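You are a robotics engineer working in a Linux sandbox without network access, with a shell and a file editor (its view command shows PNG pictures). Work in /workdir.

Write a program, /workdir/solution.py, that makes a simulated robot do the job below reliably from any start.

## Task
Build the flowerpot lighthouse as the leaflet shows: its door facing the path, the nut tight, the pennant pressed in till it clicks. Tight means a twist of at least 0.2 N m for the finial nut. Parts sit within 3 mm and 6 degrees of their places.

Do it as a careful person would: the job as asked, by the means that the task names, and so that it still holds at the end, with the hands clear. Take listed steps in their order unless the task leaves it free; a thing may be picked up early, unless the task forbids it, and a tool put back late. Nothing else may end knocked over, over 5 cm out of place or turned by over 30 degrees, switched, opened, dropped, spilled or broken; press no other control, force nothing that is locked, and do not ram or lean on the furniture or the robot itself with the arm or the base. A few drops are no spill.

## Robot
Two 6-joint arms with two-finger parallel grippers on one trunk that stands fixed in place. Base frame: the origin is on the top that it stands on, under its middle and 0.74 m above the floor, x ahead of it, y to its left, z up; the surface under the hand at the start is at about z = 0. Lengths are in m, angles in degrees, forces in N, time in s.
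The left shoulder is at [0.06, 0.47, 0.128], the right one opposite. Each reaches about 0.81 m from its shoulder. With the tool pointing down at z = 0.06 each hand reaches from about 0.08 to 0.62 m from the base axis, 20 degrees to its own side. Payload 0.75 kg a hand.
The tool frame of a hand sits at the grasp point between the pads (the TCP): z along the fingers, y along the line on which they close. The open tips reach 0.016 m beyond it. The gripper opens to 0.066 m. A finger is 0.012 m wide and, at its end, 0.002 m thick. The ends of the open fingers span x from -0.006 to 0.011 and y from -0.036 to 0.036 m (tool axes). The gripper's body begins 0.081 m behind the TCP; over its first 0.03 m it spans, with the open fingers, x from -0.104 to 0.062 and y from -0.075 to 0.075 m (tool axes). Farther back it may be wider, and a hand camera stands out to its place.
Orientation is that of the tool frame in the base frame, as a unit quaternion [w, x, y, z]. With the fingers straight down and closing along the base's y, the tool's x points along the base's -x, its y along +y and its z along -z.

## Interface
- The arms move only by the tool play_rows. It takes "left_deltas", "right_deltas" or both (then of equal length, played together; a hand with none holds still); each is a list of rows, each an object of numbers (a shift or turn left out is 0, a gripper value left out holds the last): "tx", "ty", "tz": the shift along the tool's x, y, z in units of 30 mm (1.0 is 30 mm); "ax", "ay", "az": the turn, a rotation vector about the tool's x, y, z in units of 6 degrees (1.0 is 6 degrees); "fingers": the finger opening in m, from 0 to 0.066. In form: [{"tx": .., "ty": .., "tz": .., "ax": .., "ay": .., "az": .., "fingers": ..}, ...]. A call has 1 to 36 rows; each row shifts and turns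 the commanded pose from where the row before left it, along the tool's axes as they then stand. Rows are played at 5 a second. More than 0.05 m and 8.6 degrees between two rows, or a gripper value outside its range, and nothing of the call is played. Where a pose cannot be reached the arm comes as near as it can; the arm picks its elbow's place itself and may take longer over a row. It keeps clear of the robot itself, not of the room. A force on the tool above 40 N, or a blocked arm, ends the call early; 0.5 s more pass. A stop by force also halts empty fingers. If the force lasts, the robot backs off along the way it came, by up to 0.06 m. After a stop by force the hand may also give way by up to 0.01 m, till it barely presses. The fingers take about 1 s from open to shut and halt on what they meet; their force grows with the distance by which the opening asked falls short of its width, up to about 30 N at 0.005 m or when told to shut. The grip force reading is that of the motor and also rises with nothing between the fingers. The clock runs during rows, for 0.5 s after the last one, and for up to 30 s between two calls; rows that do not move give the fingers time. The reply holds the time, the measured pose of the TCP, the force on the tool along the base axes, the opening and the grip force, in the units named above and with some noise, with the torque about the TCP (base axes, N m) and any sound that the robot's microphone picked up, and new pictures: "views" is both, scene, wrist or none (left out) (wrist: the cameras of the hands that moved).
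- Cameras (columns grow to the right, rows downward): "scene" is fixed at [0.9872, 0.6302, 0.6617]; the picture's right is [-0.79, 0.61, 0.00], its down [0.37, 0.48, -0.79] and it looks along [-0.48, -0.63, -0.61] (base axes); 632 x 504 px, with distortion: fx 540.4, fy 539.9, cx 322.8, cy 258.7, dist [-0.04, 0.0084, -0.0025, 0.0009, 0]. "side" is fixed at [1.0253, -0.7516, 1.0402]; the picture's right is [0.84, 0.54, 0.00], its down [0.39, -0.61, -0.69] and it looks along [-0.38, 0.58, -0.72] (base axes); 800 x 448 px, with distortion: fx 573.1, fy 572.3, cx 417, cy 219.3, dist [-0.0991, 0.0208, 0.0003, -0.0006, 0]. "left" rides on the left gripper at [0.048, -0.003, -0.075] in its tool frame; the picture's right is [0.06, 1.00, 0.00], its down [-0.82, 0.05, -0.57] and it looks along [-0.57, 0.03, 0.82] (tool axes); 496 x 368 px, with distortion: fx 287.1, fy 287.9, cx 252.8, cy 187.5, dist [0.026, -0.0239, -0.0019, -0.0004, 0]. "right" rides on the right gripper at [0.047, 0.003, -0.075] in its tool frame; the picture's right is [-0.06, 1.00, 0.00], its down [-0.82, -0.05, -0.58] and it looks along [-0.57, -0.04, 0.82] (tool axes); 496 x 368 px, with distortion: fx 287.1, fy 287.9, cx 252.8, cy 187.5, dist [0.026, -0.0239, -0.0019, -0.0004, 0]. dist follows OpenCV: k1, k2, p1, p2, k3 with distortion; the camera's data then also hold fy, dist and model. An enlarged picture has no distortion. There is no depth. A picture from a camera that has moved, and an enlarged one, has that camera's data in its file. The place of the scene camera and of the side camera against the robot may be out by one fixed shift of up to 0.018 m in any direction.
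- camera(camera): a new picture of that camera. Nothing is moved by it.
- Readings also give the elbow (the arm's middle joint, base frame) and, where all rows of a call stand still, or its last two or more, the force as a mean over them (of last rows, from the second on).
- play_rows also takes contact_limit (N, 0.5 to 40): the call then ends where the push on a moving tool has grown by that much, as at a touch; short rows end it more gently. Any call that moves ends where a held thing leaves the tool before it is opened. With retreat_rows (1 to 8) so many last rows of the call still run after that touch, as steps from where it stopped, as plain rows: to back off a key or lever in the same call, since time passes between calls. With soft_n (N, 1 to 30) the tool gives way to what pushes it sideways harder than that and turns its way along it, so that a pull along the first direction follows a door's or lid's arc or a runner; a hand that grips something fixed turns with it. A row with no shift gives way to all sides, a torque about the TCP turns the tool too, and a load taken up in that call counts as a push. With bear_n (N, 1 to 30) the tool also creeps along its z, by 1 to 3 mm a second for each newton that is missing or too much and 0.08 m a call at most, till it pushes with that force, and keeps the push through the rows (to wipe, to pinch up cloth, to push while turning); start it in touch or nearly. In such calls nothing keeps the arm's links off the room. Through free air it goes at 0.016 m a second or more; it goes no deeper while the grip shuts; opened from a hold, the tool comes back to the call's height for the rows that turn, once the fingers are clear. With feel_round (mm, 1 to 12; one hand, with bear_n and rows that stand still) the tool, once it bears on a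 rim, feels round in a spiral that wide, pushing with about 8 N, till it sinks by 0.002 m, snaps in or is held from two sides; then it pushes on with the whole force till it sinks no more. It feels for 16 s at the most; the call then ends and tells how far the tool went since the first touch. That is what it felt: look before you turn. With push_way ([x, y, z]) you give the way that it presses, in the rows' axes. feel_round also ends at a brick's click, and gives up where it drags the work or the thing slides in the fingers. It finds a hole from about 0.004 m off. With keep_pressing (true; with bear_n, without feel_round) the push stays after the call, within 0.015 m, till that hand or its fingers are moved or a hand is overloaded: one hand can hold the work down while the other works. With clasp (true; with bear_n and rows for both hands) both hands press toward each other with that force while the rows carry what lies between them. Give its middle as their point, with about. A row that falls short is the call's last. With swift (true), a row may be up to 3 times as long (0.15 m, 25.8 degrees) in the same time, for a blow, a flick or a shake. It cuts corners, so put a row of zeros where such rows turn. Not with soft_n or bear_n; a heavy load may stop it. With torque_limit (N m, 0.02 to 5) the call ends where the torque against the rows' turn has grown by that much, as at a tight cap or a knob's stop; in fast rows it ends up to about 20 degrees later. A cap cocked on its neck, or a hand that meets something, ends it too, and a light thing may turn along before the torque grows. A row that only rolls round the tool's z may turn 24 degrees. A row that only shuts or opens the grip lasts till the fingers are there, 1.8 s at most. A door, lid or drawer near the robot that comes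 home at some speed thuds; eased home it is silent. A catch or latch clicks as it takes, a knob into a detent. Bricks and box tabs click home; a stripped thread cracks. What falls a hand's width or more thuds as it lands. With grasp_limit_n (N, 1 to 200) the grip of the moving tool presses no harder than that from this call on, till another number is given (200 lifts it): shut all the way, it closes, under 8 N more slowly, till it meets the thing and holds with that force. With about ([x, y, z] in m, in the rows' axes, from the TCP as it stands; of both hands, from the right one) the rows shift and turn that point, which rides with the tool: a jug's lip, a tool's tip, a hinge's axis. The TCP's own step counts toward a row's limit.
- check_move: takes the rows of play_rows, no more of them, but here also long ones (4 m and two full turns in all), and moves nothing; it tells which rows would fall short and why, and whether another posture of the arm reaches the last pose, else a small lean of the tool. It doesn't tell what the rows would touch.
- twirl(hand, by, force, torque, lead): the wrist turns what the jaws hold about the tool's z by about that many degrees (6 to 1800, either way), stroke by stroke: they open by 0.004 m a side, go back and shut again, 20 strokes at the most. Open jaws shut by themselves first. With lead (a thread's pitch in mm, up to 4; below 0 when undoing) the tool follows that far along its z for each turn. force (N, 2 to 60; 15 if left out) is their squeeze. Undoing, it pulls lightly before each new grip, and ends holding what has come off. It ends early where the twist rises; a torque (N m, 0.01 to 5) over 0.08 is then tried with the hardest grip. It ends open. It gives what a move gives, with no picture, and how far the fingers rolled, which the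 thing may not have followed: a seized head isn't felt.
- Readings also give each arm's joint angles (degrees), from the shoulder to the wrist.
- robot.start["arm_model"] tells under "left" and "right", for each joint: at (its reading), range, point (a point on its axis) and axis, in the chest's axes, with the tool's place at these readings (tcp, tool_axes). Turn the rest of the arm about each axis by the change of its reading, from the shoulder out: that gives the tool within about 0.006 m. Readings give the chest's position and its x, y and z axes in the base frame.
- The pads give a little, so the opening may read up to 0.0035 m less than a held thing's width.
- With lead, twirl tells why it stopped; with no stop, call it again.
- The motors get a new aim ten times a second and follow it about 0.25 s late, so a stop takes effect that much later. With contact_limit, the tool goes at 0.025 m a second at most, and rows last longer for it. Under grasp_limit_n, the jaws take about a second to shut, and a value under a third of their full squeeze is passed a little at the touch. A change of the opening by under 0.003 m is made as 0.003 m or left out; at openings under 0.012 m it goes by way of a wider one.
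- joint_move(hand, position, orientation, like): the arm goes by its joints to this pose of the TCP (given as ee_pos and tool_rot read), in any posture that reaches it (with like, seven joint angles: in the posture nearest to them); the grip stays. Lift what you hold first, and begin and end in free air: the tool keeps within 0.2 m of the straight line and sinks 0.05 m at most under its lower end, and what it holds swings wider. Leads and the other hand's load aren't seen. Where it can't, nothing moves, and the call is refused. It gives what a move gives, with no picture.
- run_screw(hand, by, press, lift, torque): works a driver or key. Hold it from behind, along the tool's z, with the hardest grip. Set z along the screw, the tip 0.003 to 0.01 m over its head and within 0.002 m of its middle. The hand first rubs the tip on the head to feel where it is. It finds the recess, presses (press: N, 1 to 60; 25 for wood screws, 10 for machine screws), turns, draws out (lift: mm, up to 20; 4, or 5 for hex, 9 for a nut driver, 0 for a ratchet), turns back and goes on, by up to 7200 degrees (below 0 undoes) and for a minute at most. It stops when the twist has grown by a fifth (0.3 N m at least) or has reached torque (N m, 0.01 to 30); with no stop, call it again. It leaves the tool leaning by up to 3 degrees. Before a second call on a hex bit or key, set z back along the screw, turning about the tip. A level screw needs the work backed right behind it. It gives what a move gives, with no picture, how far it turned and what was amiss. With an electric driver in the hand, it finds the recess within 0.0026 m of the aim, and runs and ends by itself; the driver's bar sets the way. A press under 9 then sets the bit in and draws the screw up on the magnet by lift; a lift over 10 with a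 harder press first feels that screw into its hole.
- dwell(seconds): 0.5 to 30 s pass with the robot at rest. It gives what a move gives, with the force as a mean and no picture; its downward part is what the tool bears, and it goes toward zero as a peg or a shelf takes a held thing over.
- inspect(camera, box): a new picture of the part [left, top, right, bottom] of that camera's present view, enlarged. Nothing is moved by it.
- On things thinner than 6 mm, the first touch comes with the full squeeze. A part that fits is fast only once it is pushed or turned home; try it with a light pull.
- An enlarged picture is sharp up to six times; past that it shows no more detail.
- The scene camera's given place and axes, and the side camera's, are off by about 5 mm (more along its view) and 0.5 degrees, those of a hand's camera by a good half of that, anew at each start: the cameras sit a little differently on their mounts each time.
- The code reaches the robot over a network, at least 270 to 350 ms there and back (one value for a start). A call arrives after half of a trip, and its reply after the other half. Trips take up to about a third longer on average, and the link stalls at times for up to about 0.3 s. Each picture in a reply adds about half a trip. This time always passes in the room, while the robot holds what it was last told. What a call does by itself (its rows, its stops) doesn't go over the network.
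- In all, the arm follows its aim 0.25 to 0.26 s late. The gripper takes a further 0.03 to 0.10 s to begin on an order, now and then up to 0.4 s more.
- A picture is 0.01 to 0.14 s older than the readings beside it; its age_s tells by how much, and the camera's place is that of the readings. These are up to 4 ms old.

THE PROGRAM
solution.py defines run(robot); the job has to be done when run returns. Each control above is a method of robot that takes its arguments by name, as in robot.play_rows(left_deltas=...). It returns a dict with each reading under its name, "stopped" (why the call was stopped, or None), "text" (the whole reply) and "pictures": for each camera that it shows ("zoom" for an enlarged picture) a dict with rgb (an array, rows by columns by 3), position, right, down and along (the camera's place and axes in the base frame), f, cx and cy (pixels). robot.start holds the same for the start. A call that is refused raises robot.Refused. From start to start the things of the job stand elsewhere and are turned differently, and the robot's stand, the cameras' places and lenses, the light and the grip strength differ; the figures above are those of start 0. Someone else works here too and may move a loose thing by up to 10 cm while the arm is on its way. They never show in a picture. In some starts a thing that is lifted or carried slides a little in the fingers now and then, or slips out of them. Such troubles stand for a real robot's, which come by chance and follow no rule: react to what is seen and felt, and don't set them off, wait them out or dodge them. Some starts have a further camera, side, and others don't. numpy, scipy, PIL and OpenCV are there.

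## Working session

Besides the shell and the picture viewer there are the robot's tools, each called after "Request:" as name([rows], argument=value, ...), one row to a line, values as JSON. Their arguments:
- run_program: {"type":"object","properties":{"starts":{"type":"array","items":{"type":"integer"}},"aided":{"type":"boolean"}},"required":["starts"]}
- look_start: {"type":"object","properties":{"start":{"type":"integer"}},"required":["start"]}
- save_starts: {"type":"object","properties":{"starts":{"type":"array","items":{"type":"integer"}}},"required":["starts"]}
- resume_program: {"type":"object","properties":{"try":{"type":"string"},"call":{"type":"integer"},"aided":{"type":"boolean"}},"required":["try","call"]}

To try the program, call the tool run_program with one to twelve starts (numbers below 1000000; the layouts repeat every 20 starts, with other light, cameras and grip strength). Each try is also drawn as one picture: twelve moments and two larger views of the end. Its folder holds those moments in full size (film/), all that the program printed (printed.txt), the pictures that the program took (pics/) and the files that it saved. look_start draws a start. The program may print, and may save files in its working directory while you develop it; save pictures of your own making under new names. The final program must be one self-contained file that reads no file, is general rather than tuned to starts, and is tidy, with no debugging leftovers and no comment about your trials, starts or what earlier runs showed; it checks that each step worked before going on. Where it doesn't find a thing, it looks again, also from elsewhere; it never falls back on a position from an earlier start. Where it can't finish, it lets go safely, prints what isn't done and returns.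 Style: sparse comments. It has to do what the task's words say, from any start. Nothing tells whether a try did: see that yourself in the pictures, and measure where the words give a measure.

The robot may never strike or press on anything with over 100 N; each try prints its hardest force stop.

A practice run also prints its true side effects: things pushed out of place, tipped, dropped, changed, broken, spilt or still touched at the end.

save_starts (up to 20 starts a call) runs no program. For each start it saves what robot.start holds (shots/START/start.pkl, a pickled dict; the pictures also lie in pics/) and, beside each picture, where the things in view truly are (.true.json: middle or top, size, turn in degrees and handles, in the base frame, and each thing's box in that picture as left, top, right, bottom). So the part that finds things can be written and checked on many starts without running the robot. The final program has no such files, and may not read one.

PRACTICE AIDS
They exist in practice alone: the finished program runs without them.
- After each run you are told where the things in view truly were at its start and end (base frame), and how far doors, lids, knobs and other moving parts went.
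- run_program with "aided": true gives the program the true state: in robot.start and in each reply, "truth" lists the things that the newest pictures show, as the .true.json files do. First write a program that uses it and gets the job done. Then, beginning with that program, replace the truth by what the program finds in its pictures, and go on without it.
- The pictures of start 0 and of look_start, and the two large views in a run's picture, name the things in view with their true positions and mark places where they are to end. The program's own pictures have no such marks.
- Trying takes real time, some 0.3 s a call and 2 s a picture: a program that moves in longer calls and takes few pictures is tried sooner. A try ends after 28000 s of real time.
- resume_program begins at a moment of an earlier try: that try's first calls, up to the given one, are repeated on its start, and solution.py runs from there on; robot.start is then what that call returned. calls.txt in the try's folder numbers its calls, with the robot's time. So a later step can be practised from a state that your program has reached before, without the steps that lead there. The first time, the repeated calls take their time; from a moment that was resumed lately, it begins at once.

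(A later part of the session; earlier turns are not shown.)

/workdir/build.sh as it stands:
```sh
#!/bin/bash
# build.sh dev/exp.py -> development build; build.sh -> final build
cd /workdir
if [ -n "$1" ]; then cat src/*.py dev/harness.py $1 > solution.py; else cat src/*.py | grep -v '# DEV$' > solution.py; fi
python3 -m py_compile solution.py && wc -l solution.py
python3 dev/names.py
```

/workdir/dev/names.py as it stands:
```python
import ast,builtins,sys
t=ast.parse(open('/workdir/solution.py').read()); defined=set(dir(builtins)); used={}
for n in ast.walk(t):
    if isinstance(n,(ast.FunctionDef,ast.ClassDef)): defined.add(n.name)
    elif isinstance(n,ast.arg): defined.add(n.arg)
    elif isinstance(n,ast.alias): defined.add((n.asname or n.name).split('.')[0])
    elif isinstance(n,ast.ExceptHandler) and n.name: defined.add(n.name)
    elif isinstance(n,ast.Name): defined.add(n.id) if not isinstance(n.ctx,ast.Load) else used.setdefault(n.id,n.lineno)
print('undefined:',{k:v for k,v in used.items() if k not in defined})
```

View /workdir/runs/059_start9105/film.png

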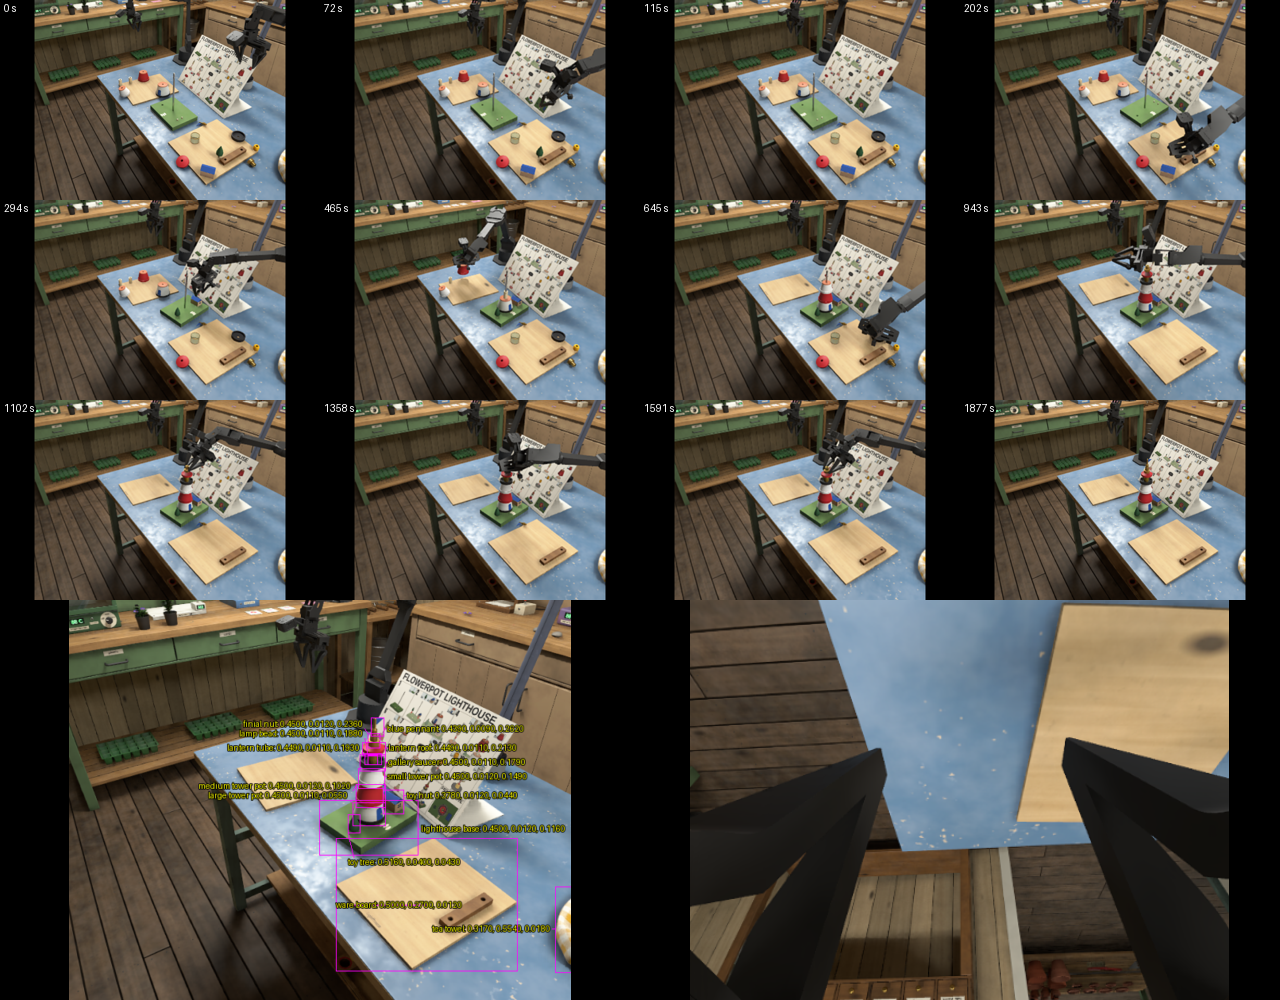

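```bash
cd /workdir && ./build.sh && cmp solution.py ref/final_b.py && sed -n 1,12p solution.py && grep -nE '#|"""' solution.py | cut -c1-170 | sed -n 1,220p
```

```text
2331 solution.py
undefined: {}
"""Builds the flowerpot lighthouse with two leaning hands, guided by shape models fitted to the pictures."""
import collections
import contextlib
import functools
import itertools

import cv2
import numpy as np
from scipy.linalg import block_diag
from scipy.spatial import ConvexHull
from scipy.spatial.transform import Rotation

1:"""Builds the flowerpot lighthouse with two leaning hands, guided by shape models fitted to the pictures."""
21:    """A step did not work out."""
24:# ---------------------------------------------------------------- poses
73:    """M shifted by d[:3] and turned about its own origin by d[3:], both in base axes."""
78:    """The nudge that takes A to B."""
87:    """The shortest rotation that takes direction a to direction b."""
108:    """Standard deviations of a nudge, from mm and degrees."""
112:# ---------------------------------------------------------------- shapes
115:    """A solid of revolution; rows of (radius, height, paint up to the next row) in mm run anticlockwise."""
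183:    """A convex solid, from its corners in mm."""
218:    """A painted line on a surface, from its points in mm."""
248:        """Points, normals and paints all over the surface."""
286:    ledge = (rim - 2.35, 12) if paint == rim_paint else (rim - 1.8, 9.6)  # in one colour its inner edge is not seen
351:# ---------------------------------------------------------------- fitting shapes to pictures
353:PAINTS = {  # log brightness, red against blue, green against both; then their spreads
369:    """For every colour, at six bits a channel, how likely each paint is."""
378:    """The pose of a camera, of a hand or, with a shape, of a thing; it rides along with its parent."""
409:    """The covariance of a frame's nudge, from standard deviations along some axes at a point away from its origin."""
420:    """Works on a large picture in overlapping bands, to spare memory."""
426:    """An undistorted picture, its camera's frame and the things that are known to stand in the way."""
440:        """This view, no longer tied to the arms."""
461:        """The width of a pixel at that point."""
466:        """Log brightness and two colour differences, so that an edge counts alike in light and shade."""
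473:        """The step in tone per pixel that just stands out from the grain."""
479:        """Each pixel's edge strength, as a vector at twice the edge's angle."""
492:        """Edge strength in one of eight directions, or from 8 on the likeness to a paint."""
499:        """All layers, shrunk by 2 ** level; at full size they would take too much memory."""
517:        """The most that a layer shows round each point."""
536:        """Points on the visible edges of a thing, and the edges' normals in the picture."""
549:        """Points on the visible faces of a thing, and the layers of their paints."""
558:        """Points of a thing, and the layers that should be bright where they fall."""
564:        """For each point the offset in pixels of the likeliest edge along its normal, and how clear that is."""
578:        """How fast each point moves along its normal in the picture as it moves in space."""
585:    """1 where moving the frame moves the thing in the view, -1 where it moves the camera, else 0."""
590:    """Moves the free frames (frame: spread or covariance of its prior) till the things lie on the views' edges."""
607:                pull -= np.outer(pull @ unit(ray), unit(ray))  # the size of a far thing says little of its distance
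629:    """The share of some things' visible edges that the views bear out, and how many points of them were in view."""
641:    """Like the match, but what is hidden gets the benefit of the doubt."""
647:    """Grows with every edge of a thing that is borne out, and shrinks with every one that is not."""
653:    """How well the colours of a thing's visible faces are borne out."""
664:    """Turns the large pot's pose to where its blue door is seen, or else can hide; tells whether it was seen."""
684:    """Turns the pennant's pose to where most of its flag's edges are seen."""
692:    """A coarse random search for the pose of one frame, a thing's or a camera's."""
725:    """Searches for one frame's pose and fits it; keeps the best of some rounds and tells how well that matches."""
741:# ---------------------------------------------------------------- searching the table
743:UPS = {  # the directions in a thing that can point up when it is at rest
753:    if name == "leaflet":  # it faces the work
764:    """Where a shape's origin is when it rests, so turned, on a floor with its middle over the origin."""
769:    """Tells by its inner edges which way up a disc lies, since its outline is much the same either way."""
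778:    """Looks for a held thing that has swung far about the line between the pads; tells whether it was found."""
803:    """Sets a thing that seems to stand upright squarely on its floor; tells whether it did."""
816:    """The likeliest poses of a thing that rests somewhere in an area, as (quality, frame), the best first."""
823:    misleads = len(views) == 1 and shape.size < 0.035  # from one side, a pattern can pass for a small part
863:# ---------------------------------------------------------------- the arms
872:    """An arm's joints, with the small errors that calibration finds."""
893:        """The torque of the arm's own weight on each joint."""
900:        """The joint angles for one tool pose or many, with the forearm rolled least; NaN where out of reach."""
917:        """Joint angles near q for a tool pose; at a straight wrist the place is kept rather than the turn."""
926:    """A tool pose with the fingers closing level, leaning from straight down toward a heading."""
931:    """Shares of a move from row to row, for a move that is so many full rows long."""
944:    """The robot's controls, with a record of what its microphone has picked up."""
959:    """One arm with its soft joints, its camera and what it holds."""
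1002:    # ------------------------------------------------------------ moving
1019:                for arm in self.link.arms:  # a stop sets both arms' commands to where they are
1024:            if "out of reach" in reply["text"]:  # the command was altered; the motors' torques tell how
1029:        """Sets the commanded pose outright, so that no error gathers in it from row to row."""
1039:        """Plays joint angles, leading each joint by its sag and friction; in free air it learns what that lacks."""
1059:        """Comes down till what is held rests at its goal."""
1066:        """Turns the hand from a pose about an upright axis."""
1080:        """Corrects the tool till a point on it is that near its goal; the wrist rubs least and does the fine work."""
1100:        """Changes the force with which the tool presses on what it rests on, without moving on."""
1109:    # ------------------------------------------------------------ seeing
1116:        """Fits the errors of the joints, the stand and the camera's mount to where the camera was found to be."""
1139:        """Holds for now to where the pictures put the hand, and learns from that if its doubt is given."""
1150:        """Fits the camera's mount to the fingers in its picture, open and nearly shut."""
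1165:# ---------------------------------------------------------------- the room
1178:    """Groups of points on the arm: their link, how far each is to stay from things, and a ball round them."""
1190:    """The table and some things as they stand now."""
1197:        """How far the arm and its load stay from everything; exact only between too little and plenty."""
1220:    """The fixed cameras, the things on the table and both arms."""
1243:    # ------------------------------------------------------------ seeing
1246:        """Where points lie in a fixed camera's own picture, and how far away they are."""
1268:        """The whole work area, stitched from enlarged pictures."""
1299:        """Fits the hand and some things (thing: spread) to fresh pictures of a point, and gives the pictures."""
1302:        if not arm.held or arm.held.shape.size < 0.045:  # a large load shows the hand's pose better than the fingers
1305:        expected = means | {arm.hand: arm.expected.tool(arm.q)}  # or the bias of like pictures would add up
1330:    # ------------------------------------------------------------ keeping clear
1337:        """Postures that lead to the goal along clear straight lines in the joints, or None."""
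1373:        for share in (1, 0.65, 0.4):  # a narrower way is taken more slowly
1390:# ---------------------------------------------------------------- finding everything
1402:    """Finds the things, and by them the true places of the cameras and the errors of the arms."""
1435:        """Searches again for a thing that the hands' near views do not bear out; with one fixed view, everywhere."""
1449:        """Fits the cameras and all things to each other."""
1459:        """Heaps on the table that are no part of the job."""
1471:        """Checks the things round a point against fresh pictures, and looks for those that have moved."""
1483:        """Pictures and the areas to search in them, ever wider."""
1506:        """Looks for a thing, with all that rides on it, till it is found; else it counts as lost."""
1529:        """Brings a hand's camera to look squarely at a spot on a surface; gives that arm."""
1545:        """Postures in free air from which the arm's camera sees much."""
1557:        """Finds the errors of an arm from what its camera sees in a few postures; gives those postures and views."""
1580:# ---------------------------------------------------------------- choosing grasps
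1582:GRIPS = {  # height of the pads on the part and its width there, in mm
1595:LYING |= dict.fromkeys(DISCS, [(1, 0, 0.45)])  # left on its rim like this, a disc settles the right way up
1596:# in mm: seat on the base; travel from first engaging to the seat; how much of that shows that the part has caught;
1597:# height of the engaging mouth on the part
1607:    """A way to hold a part: a hand pose in the part's frame, still free to turn about the part's axis."""
1637:    """How awkward postures are."""
1648:    """The cost of a hand coming to a part that rests at a place, and lifting it, for each turn of a grasp."""
1670:    """A pose of a part among the other things; the part leaves it by a rise, and slack lets the fingers brush past."""
1687:    """The cheapest turns of a grasp at both ends of a carry; clearances are checked only as they matter."""
1702:    """What it costs that a part arrives turned about its own axis."""
1712:    """The cheapest way to carry a part to a place, or None."""
1729:    """Where a part is now; one that lies and has two like ends may be taken either way round."""
1744:    """Free places to put a part down at, for a new grasp or the other hand; the handiest first."""
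1769:    """The cost of a carry to a station, and of taking the part from there and holding it upright."""
1777:    """The first carry on a part's way to its goal; that may lead to a station. None if it cannot be taken."""
1794:    """A place and a turn of the grasp for leaving a part that could not be delivered."""
1804:    """The grasp that turns a part on the rod farthest toward an angle."""
1832:    """The hand pose that has the groove between the shut fingers level over the pennant's mast."""
1845:    """How far the rim of the base's plate stays from the other things."""
1870:    """The carry that brings the base to where the remaining (step, part) are easiest; None if it may stay."""
1915:# ---------------------------------------------------------------- the job
1924:    """Puts the parts together in the leaflet's order."""
1971:        """Does the first step that is not done, or has come undone."""
1993:        """Where a part's mouth is, from where it will be when the part is seated."""
2011:    # ------------------------------------------------------------ taking and leaving
2048:        """Eases the grip, so that the part finds its own rest, then opens the fingers and draws them back."""
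2057:        """Takes a part to its seat, or to a station on the way there."""
2080:        """Rests what is held at a pose; the hand's planned pose tells how it is turned."""
2094:        """Brings what is held over its seat, lines it up by eye and lets it down."""
2145:        """Twists what is held to and fro, without force, till it slides on into its socket."""
2156:        """Carries the base, by its bare rod, to where both hands reach it well."""
2180:    # ------------------------------------------------------------ turning and pressing
2183:        """Turns a part on the rod, by one stroke, toward the way that the leaflet shows."""
2211:        """Gives the nut its first stroke while it is still held."""
2219:        """One stroke on the nut; tells whether it forced the pads apart or took the base along."""
2260:        """Presses down ever harder, till a click, a slip or that force."""
2291:    # ------------------------------------------------------------ after trouble
2294:        """Leaves what is held on the rod, on the table or where it came from."""
2311:        """Gets both hands empty and clear."""
```

```bash
cd /workdir && n=$(grep -n '^class Builder' solution.py | cut -d: -f1) && sed -n "$((n-6)),\$p" solution.py
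```

```text
ON_TABLE = np.r_[0.7 * MM, 0.7 * MM, 0.2 * MM, 0.05 * DEG, 0.05 * DEG, 0.3 * DEG]
ON_THREAD = np.r_[0.4 * MM, 0.4 * MM, 0.7 * MM, 0.1 * DEG, 0.1 * DEG, 0.1 * DEG]
PITCH, HARDEST = 1.25 * MM, 200
FORCES = {"base": HARDEST, "nut": 20, "pennant": HARDEST}


class Builder(Survey):
    """Puts the parts together in the leaflet's order."""

    def __init__(self, robot):
        super().__init__(robot)
        self.steps, self.done, self.plan = {}, [], None

    @property
    def todo(self):
        return [(step, part) for part, step in self.steps.items() if part not in self.done]

    def build(self):
        self.persist(self.survey)
        for step in STEPS:
            self.steps[next(t for t in self.things + self.lost if t.name == step.name and t not in self.steps)] = step
        self.finish()

    def finish(self):
        for _ in range(2 * len(STEPS)):
            if not self.todo:
                self.persist(self.inspect)
                if not self.todo:
                    return
            self.persist(self.mount)

    def persist(self, job):
        for attempt in range(7):
            try:
                if attempt:
                    self.recover()
                return job()
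            except (Trouble, ValueError) as trouble:
                print(trouble)
        raise Trouble("giving up")

    def inspect(self):
        for arm in self.arms:
            self.park(arm)
        self.review(self.base.middle)

    def find(self, thing):
        super().find(thing)
        if thing in self.done and thing in self.things and self.seated(thing):
            thing.ride(self.base)
        elif thing in self.done:
            self.done.remove(thing)

    def mount(self):
        """Does the first step that is not done, or has come undone."""
        self.review(self.base.middle)
        step, part = self.todo[0]
        if part in self.things and not self.seated(part):
            self.review(part.middle)
        for thing in [t for t in self.lost if t is part or t.name == "base"]:
            self.find(thing)
            if thing in self.lost:
                raise Trouble(f"the {thing.name} is nowhere to be seen")
        for _ in range(4):
            if not self.seated(part):
                if not any(norm(t.local[:2, 3]) < 0.02 for t in self.things if t.parent is self.base):
                    self.arrange_base()
                self.move(step, part)
        if not self.seated(part):
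            raise Trouble(f"the {part.name} does not reach its seat")
        part.ride(self.base)
        if last_touch := {"large": self.face_path, "nut": self.tighten, "pennant": self.press_home}.get(part.name):
            last_touch(part)
        self.done.append(part)

    def offset(self, part):
        """Where a part's mouth is, from where it will be when the part is seated."""
        step = self.steps[part]
        return carry(inv(self.base.pose) @ part.pose, UP * step.mouth) - step.seat - UP * step.mouth

    def seated(self, part):
        off, at = self.offset(part), inv(self.base.pose) @ part.pose
        if part.name in ("nut", "pennant"):
            return norm(off[:2]) < 3 * MM and abs(off[2]) < 0.01 and tilt_of(at) < 10 * DEG
        askew = part.name == "hut" and abs(np.sin(yaw_of(at))) > 0.08
        return norm(off[:2]) < 2 * MM and abs(off[2]) < 2 * MM and tilt_of(at) < 4.5 * DEG and not askew

    def guesses(self, thing):
        if thing not in self.done + [part for _, part in self.todo[:1]]:
            return [thing.pose]
        step, spin = self.steps[thing], rz(yaw_of(inv(self.base.pose) @ thing.pose) * (thing.name != "hut"))
        heights = np.arange(0, step.depth, 7 * MM)
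        return [thing.pose] + [self.base.pose @ pose(spin, step.seat + UP * z) for z in heights]

    # ------------------------------------------------------------ taking and leaving

    def approach(self, arm, part, grasp, turn):
        self.make_way(arm)
        self.travel(arm, arm.solve(backed(grasp.at(part.pose, turn))), grasp.opening(turn))
        arm.anchor()
        loose = {thing: 2 * ON_TABLE if thing is self.base else spread(1.5, 2) for thing in part.lineage()[::-1]}
        views = self.observe(arm, part.middle, loose, max(part.shape.size * 0.8, 0.06))
        goal = grasp.at(part.pose, turn)
        if part.name == "large":
            find_door(part, views, self.things)
        near = shifted(backed(goal, 0.014), UP * 2 * MM)
        arm.slide(near)
        arm.settle(near, 2 * MM, 3 * MM, 2 * DEG)
        arm.slide(goal)
        arm.settle(goal, 1.2 * MM, 1.5 * MM, 2 * DEG, tries=5)

    def seize(self, arm, part, grasp, turn, force):
        arm.grip(0, force)
        if not -4.5 * MM < arm.opening - grasp.span(turn) < 6 * MM:
            arm.grip(grasp.opening(turn))
            raise Trouble(f"the {part.name} is not between the fingers")
        if part.name == "hut":
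            part.pose = part.pose @ pose(rz(skew(turn)))
        if part.lineage()[-1] is not self.base:
            held = inv(arm.hand.pose) @ part.pose
            part.pose = arm.hand.pose @ shifted(held, -carry(held, UP * grasp.height) * [0, 1, 0])
        part.ride(arm.hand)
        arm.held = part

    def pick(self, part, plan):
        arm, self.plan = plan.arm, plan
        part.pose = plan.start.at
        self.approach(arm, part, plan.grasp, plan.turn)
        self.seize(arm, part, plan.grasp, plan.turn, FORCES.get(part.name, 15))

    def let_go(self, arm):
        """Eases the grip, so that the part finds its own rest, then opens the fingers and draws them back."""
        for opening in arm.opening + np.array([5, 14]) * MM:
            arm.play([arm.aim] * 4, opening)
        if arm.held:
            arm.held.ride(None)
        arm.held = None
        arm.slide(backed(arm.hand.pose))

    def move(self, step, part):
        """Takes a part to its seat, or to a station on the way there."""
        if part.name == "large":
            find_door(part, self.watch(part.middle, 0.06), self.things)
        elif part.name in DISCS:
            find_top(part, self.watch(part.middle, 0.045), self.things)
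        seat = seat_place(self.things, part, self.base.pose, step)
        if not (plan := plan_part(self.arms, self.things, part, seat)):
            self.observe(self.peer(part.middle, UP), part.middle, {part: spread(4, 6)})
            raise Trouble(f"no hand can take the {part.name}")
        arm = plan.arm
        self.pick(part, plan)
        arm.slide(shifted(arm.hand.pose, UP * plan.start.rise))
        if plan.end is seat:
            self.insert(arm, part, plan.grasp.at(seat.at, plan.end_turn))
        else:
            self.set_down(arm, plan.end.at, plan.grasp.at(plan.end.at, plan.end_turn))
        self.let_go(arm)
        if plan.end is seat:
            sinks = part.name not in ("nut", "pennant")
            part.pose = shifted(part.pose, -self.base.pose[:3, :3] @ (self.offset(part) * [1, 1, sinks]))
        self.observe(arm, part.middle, {part: spread(1.5, 2.5), self.base: ON_TABLE}, 0.07)

    def set_down(self, arm, at, hand):
        """Rests what is held at a pose; the hand's planned pose tells how it is turned."""
        part = arm.held
        self.travel(arm, arm.solve(shifted(hand, UP * 0.04)))
        with contextlib.suppress(Trouble):
            self.observe(arm, part.middle - UP * 0.015, {part: spread(1.5, 3)}, 0.07)
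        held = hand @ part.local
        goal = pose(swing(held[:3, 2], at[:3, 2]) @ held[:3, :3], at[:3, 3]) @ inv(part.local)
        if (q := arm.solve(goal)) is None or self.obstacles(arm).clearance(arm, q, arm.opening) < -MM:
            goal = shifted(hand, UP * max(at[2, 3] - held[2, 3], 0))
        arm.slide(shifted(goal, UP * 7 * MM))
        arm.settle(shifted(goal, UP * 6 * MM), 2 * MM, 2.5 * MM, 1 * DEG)
        arm.lower(goal)

    def insert(self, arm, part, hand):
        """Brings what is held over its seat, lines it up by eye and lets it down."""
        step, base = self.steps[part], self.base
        arrival, self.link.heard = inv(base.pose) @ hand, ""
        sightline = unit(carry(inv(base.pose), self.cameras["scene"].middle) * [1, 1, 0])
        aims = [sightline * k * 2.2 * MM for k in (0, 0, 1, -1, 0, 2, -2, 1, -1, 0, 0)]

        def raised(height):
            spin = yaw_of(arrival @ part.local)
            right = np.round(spin / np.pi) * np.pi if part.name == "hut" else 0
            if part.name in ("hut", "large", "pennant") and abs(spin - right) < 12 * DEG:
                spin = right
            return base.pose @ pose(rz(spin), step.seat + aims[0] + UP * height) @ inv(part.local)

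        def look(sigma):
            point = carry(base.pose, step.seat + UP * (self.offset(part)[2] + part.shape.middle[2] / 2))
            self.observe(arm, point, {part: sigma, base: ON_TABLE})

        def probe(depth):
            arm.slide(raised(step.depth - depth), 4 * MM, learn=0)
            if part.name == "pennant":
                self.wriggle(arm, raised(MM))
            look(spread(1, 2))
            return step.depth - self.offset(part)[2]

        self.travel(arm, arm.solve(raised(step.depth + step.mouth + 0.02)))
        look(spread(1.5, 3))
        if (q := arm.solve(raised(0))) is None or self.obstacles(arm).clearance(arm, q, arm.opening) < -2 * MM:
            raise Trouble(f"the {part.name} sits badly in the fingers")
        for _ in range(len(aims)):
            if self.offset(part)[2] > step.depth + 10 * MM:
                arm.slide(raised(step.depth + 6 * MM))
            arm.settle(raised(step.depth + 4 * MM), 0.5 * MM, 2 * MM, 1.2 * DEG, carry(part.pose, UP * step.mouth))
            look(spread(0.5, 1))
            if norm((self.offset(part) - aims[0])[:2]) > 1 * MM:
                continue
            sunk = probe(10 * MM)
            if step.depth > 0.02 and 2.8 * MM < sunk < step.caught:
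                sunk = probe(19 * MM)
            if sunk > step.caught:
                break
            arm.slide(shifted(arm.hand.pose, UP * (5 * MM + np.clip(sunk, 0, 0.01))))
            aims.pop(0)
        else:
            raise Trouble(f"the {part.name} does not go in")
        if part.name == "nut":
            self.start_thread(arm, part)
        elif step.depth > 0.02:
            arm.slide(raised(5 * MM), learn=0)
            arm.lower(raised(0))

    def wriggle(self, arm, M):
        """Twists what is held to and fro, without force, till it slides on into its socket."""
        axis, reached = arm.held.pose[:3, 3], 0
        for angle in np.array([8, -8, 8, -8, 0]) * DEG:
            angle *= self.offset(arm.held)[2] > 4 * MM
            if angle != reached:
                arm.swivel(turned_about(M, rz(reached), axis), axis, angle - reached, learn=0)
            reached = angle
            if not angle:
                return

    def arrange_base(self):
        """Carries the base, by its bare rod, to where both hands reach it well."""
        base = self.base
        for _ in range(3):
            if not (plan := plan_base(self.arms, self.things, base, [t for t in self.todo if t[1] in self.things])):
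                return
            arm, bias = plan.arm, plan.arm.bias
            self.pick(base, plan)
            way = [at @ inv(base.local) for at in base_way(base.pose, plan.end.at)]
            lifted = shifted(arm.hand.pose, UP * BASE_LIFT)
            arm.bear(UP * 6)
            arm.slide(lifted, 4 * MM)
            arm.settle(lifted, 4 * MM, 3 * MM, 2 * DEG)
            arm.follow(list(itertools.accumulate(way, lambda q, M: arm.chain.refine(M, q), initial=arm.q))[1:])
            arm.lower(plan.end.at @ inv(base.local))
            arm.bear(np.zeros(3))
            arm.bias = bias
            self.let_go(arm)
            self.sight_base(arm)

    def sight_base(self, arm):
        base = self.base
        base.pose = pose(rz(yaw_of(base.pose)), base.pose[:3, 3] * [1, 1, 0])
        self.observe(arm, base.middle, {base: spread(3, 2) * FLAT}, 0.14)

    # ------------------------------------------------------------ turning and pressing

    def stroke(self, part):
        """Turns a part on the rod, by one stroke, toward the way that the leaflet shows."""
        arm, grasp, turn, most = plan_stroke(self.arms, grasps(part.name), self.things, part, -yaw_of(part.local))
        self.approach(arm, part, grasp, turn)
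        M, axis, angle = arm.hand.pose, part.pose[:3, 3], np.clip(-yaw_of(part.local), *sorted((0, most)))
        self.seize(arm, part, grasp, turn, 15)
        arm.swivel(M, axis, angle)
        arm.settle(turned_about(M, rz(angle), axis), 1.5 * MM, 3 * MM, 0.8 * DEG, tries=3)
        self.let_go(arm)
        self.sight_base(arm)
        part.pose = pose(rz(yaw_of(part.pose)), carry(self.base.pose, self.steps[part].seat))
        views = self.observe(arm, part.middle, {part: spread(1, 3)}, part.shape.size + 0.015)
        part.ride(self.base)
        return views

    def face_path(self, pot):
        views = self.watch(pot.middle, 0.06)
        for _ in range(10):
            if not find_door(pot, views, self.things):
                arm = self.peer(carry(pot.pose, DOOR_MIDLINE[3]), -pot.pose[:3, 1])
                views = views + self.observe(arm, pot.middle, {self.base: ON_TABLE, pot: spread(0.5, 0.5)})
                views = [view.frozen() for view in views]
            elif abs(yaw_of(pot.local)) > 2.5 * DEG:
                views = self.stroke(pot)
            else:
                return
        raise Trouble("the door does not face the path")

    def start_thread(self, arm, nut):
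        """Gives the nut its first stroke while it is still held."""
        _, grasp, turn, angle = plan_stroke([arm], [self.plan.grasp], self.things, nut, -np.pi)
        M, axis = arm.hand.pose, nut.pose[:3, 3]
        back = wrap(turn - yaw_of(inv(nut.local) @ inv(grasp.hand)))
        arm.swivel(M, axis, back, MM, learn=0)
        arm.swivel(turned_about(M, rz(back), axis), axis, angle, 3 * MM, learn=0)

    def wind(self, arm, nut, M, angle):
        """One stroke on the nut; tells whether it forced the pads apart or took the base along."""
        axis, stood = nut.pose[:3, 3], self.base.pose
        stops = angle * (np.arange(1, 6) / 5 if self.offset(nut)[2] < 1.2 * MM else np.ones(1))
        arm.grip(0, HARDEST)
        reached, narrowest, tight = 0, arm.opening, False
        if not 20 * MM < arm.opening < 29 * MM:
            raise Trouble("the nut is not between the fingers")
        for stop in stops:
            arm.swivel(turned_about(M, rz(reached), axis), axis, stop - reached, learn=0)
            reached, narrowest = stop, min(narrowest, arm.opening)
            if len(stops) > 1:
                self.observe(arm, self.base.middle, {self.base: ON_TABLE * [2, 2, 1, 1, 1, 10]}, 0.14)
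                tight = arm.opening > narrowest + 0.6 * MM or gap(stood, self.base.pose)[5] < -5 * DEG
                if tight or arm.opening < 22 * MM:
                    break
        arm.grip(0.039)
        arm.swivel(turned_about(M, rz(reached), nut.pose[:3, 3]), nut.pose[:3, 3], -reached)
        return tight

    def tighten(self, nut):
        nut.local = pose(p=UP * nut.local[2, 3])
        arm, grasp, turn, angle = plan_stroke(self.arms, grasps("nut"), self.things, nut, -np.pi)
        heading, start, refusals = yaw_of(nut.pose) + turn, self.offset(nut)[2], 0
        self.approach(arm, nut, grasp, turn)
        for strokes in itertools.count(1):
            nut.local = pose(p=UP * nut.local[2, 3])
            M = grasp.at(pose(p=nut.pose[:3, 3]), heading)
            arm.settle(M, 0.8 * MM, 2 * MM, 3 * DEG, tries=3)
            refusals += self.wind(arm, nut, M, angle)
            if refusals == 4:
                self.let_go(arm)
                return self.sight_base(arm)
            self.observe(arm, nut.middle - UP * 0.02, {self.base: 2 * ON_TABLE, nut: ON_THREAD})
            if strokes * -angle / (2 * np.pi) * PITCH > start - self.offset(nut)[2] + 4 * MM:
                raise Trouble("the nut does not get tighter")

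    @property
    def clicked(self):
        return "snap" in self.link.heard or "click" in self.link.heard

    def push(self, arm, most=32):
        """Presses down ever harder, till a click, a slip or that force."""
        start, rest = arm.hand.pose, arm.force[2]
        for force in np.arange(3, most + 12, 2):
            arm.bear(-UP * force)
            slip = gap(start, arm.hand.pose)
            if self.clicked or arm.force[2] - rest > most or norm(slip[:2]) > 4 * MM or slip[2] < -14 * MM:
                break
        arm.bear(np.zeros(3))

    def press_home(self, pennant):
        views = self.watch(pennant.middle, 0.04)
        for _ in range(7):
            find_flag(pennant, views, self.things)
            if self.clicked or abs(yaw_of(pennant.local)) < 3.5 * DEG:
                break
            views = self.stroke(pennant)
        if self.clicked:
            return
        arm, heading = plan_press(self.arms, pennant)
        self.make_way(arm)
        self.travel(arm, arm.solve(pressing(pennant, heading, 0.03)), 0)
        for height in (8 * MM, 3 * MM):
            self.observe(arm, pennant.middle, {self.base: ON_TABLE, pennant: spread(1, 1)})
            arm.slide(pressing(pennant, heading, height))
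            arm.settle(pressing(pennant, heading, height), 0.6 * MM, 2 * MM)
        arm.lower(pressing(pennant, heading, 0))
        self.push(arm)
        arm.slide(shifted(arm.hand.pose, UP * 0.03))
        if not self.clicked:
            raise Trouble("the pennant has not clicked")

    # ------------------------------------------------------------ after trouble

    def give_back(self, arm):
        """Leaves what is held on the rod, on the table or where it came from."""
        part, plan = arm.held, self.plan
        arm.grip(0)
        if arm.opening < 3 * MM:
            arm.held = None
            self.lose(part)
            arm.slide(shifted(arm.hand.pose, UP * np.clip(0.12 - arm.hand.pose[2, 3], 0.01, 0.06)))
            return
        if part is self.base:
            arm.lower(shifted(arm.hand.pose, -UP * part.pose[2, 3]))
        elif norm(self.offset(part)[:2]) > 4 * MM or self.offset(part)[2] > self.steps[part].depth - MM:
            arm.slide(shifted(arm.hand.pose, UP * 0.02))
            place, turn = plan_return(self.things, part, plan)
            self.set_down(arm, place.at, plan.grasp.at(place.at, turn))
        self.let_go(arm)

    def recover(self):
        """Gets both hands empty and clear."""
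        for arm in self.arms:
            arm.bear(np.zeros(3))
            if arm.held:
                self.give_back(arm)
            elif self.obstacles(arm).clearance(arm, arm.q, arm.opening) < 8 * MM:
                self.let_go(arm)
        for arm in self.arms:
            self.park(arm)


def run(robot):
    builder = Builder(robot)
    try:
        builder.build()
    except Exception as error:
        print(error)
        with contextlib.suppress(Trouble, ValueError):
            builder.recover()
    if missing := [step.name for step, _ in builder.todo] if builder.steps else PARTS:
        print("Not done:", ", ".join(missing))
```

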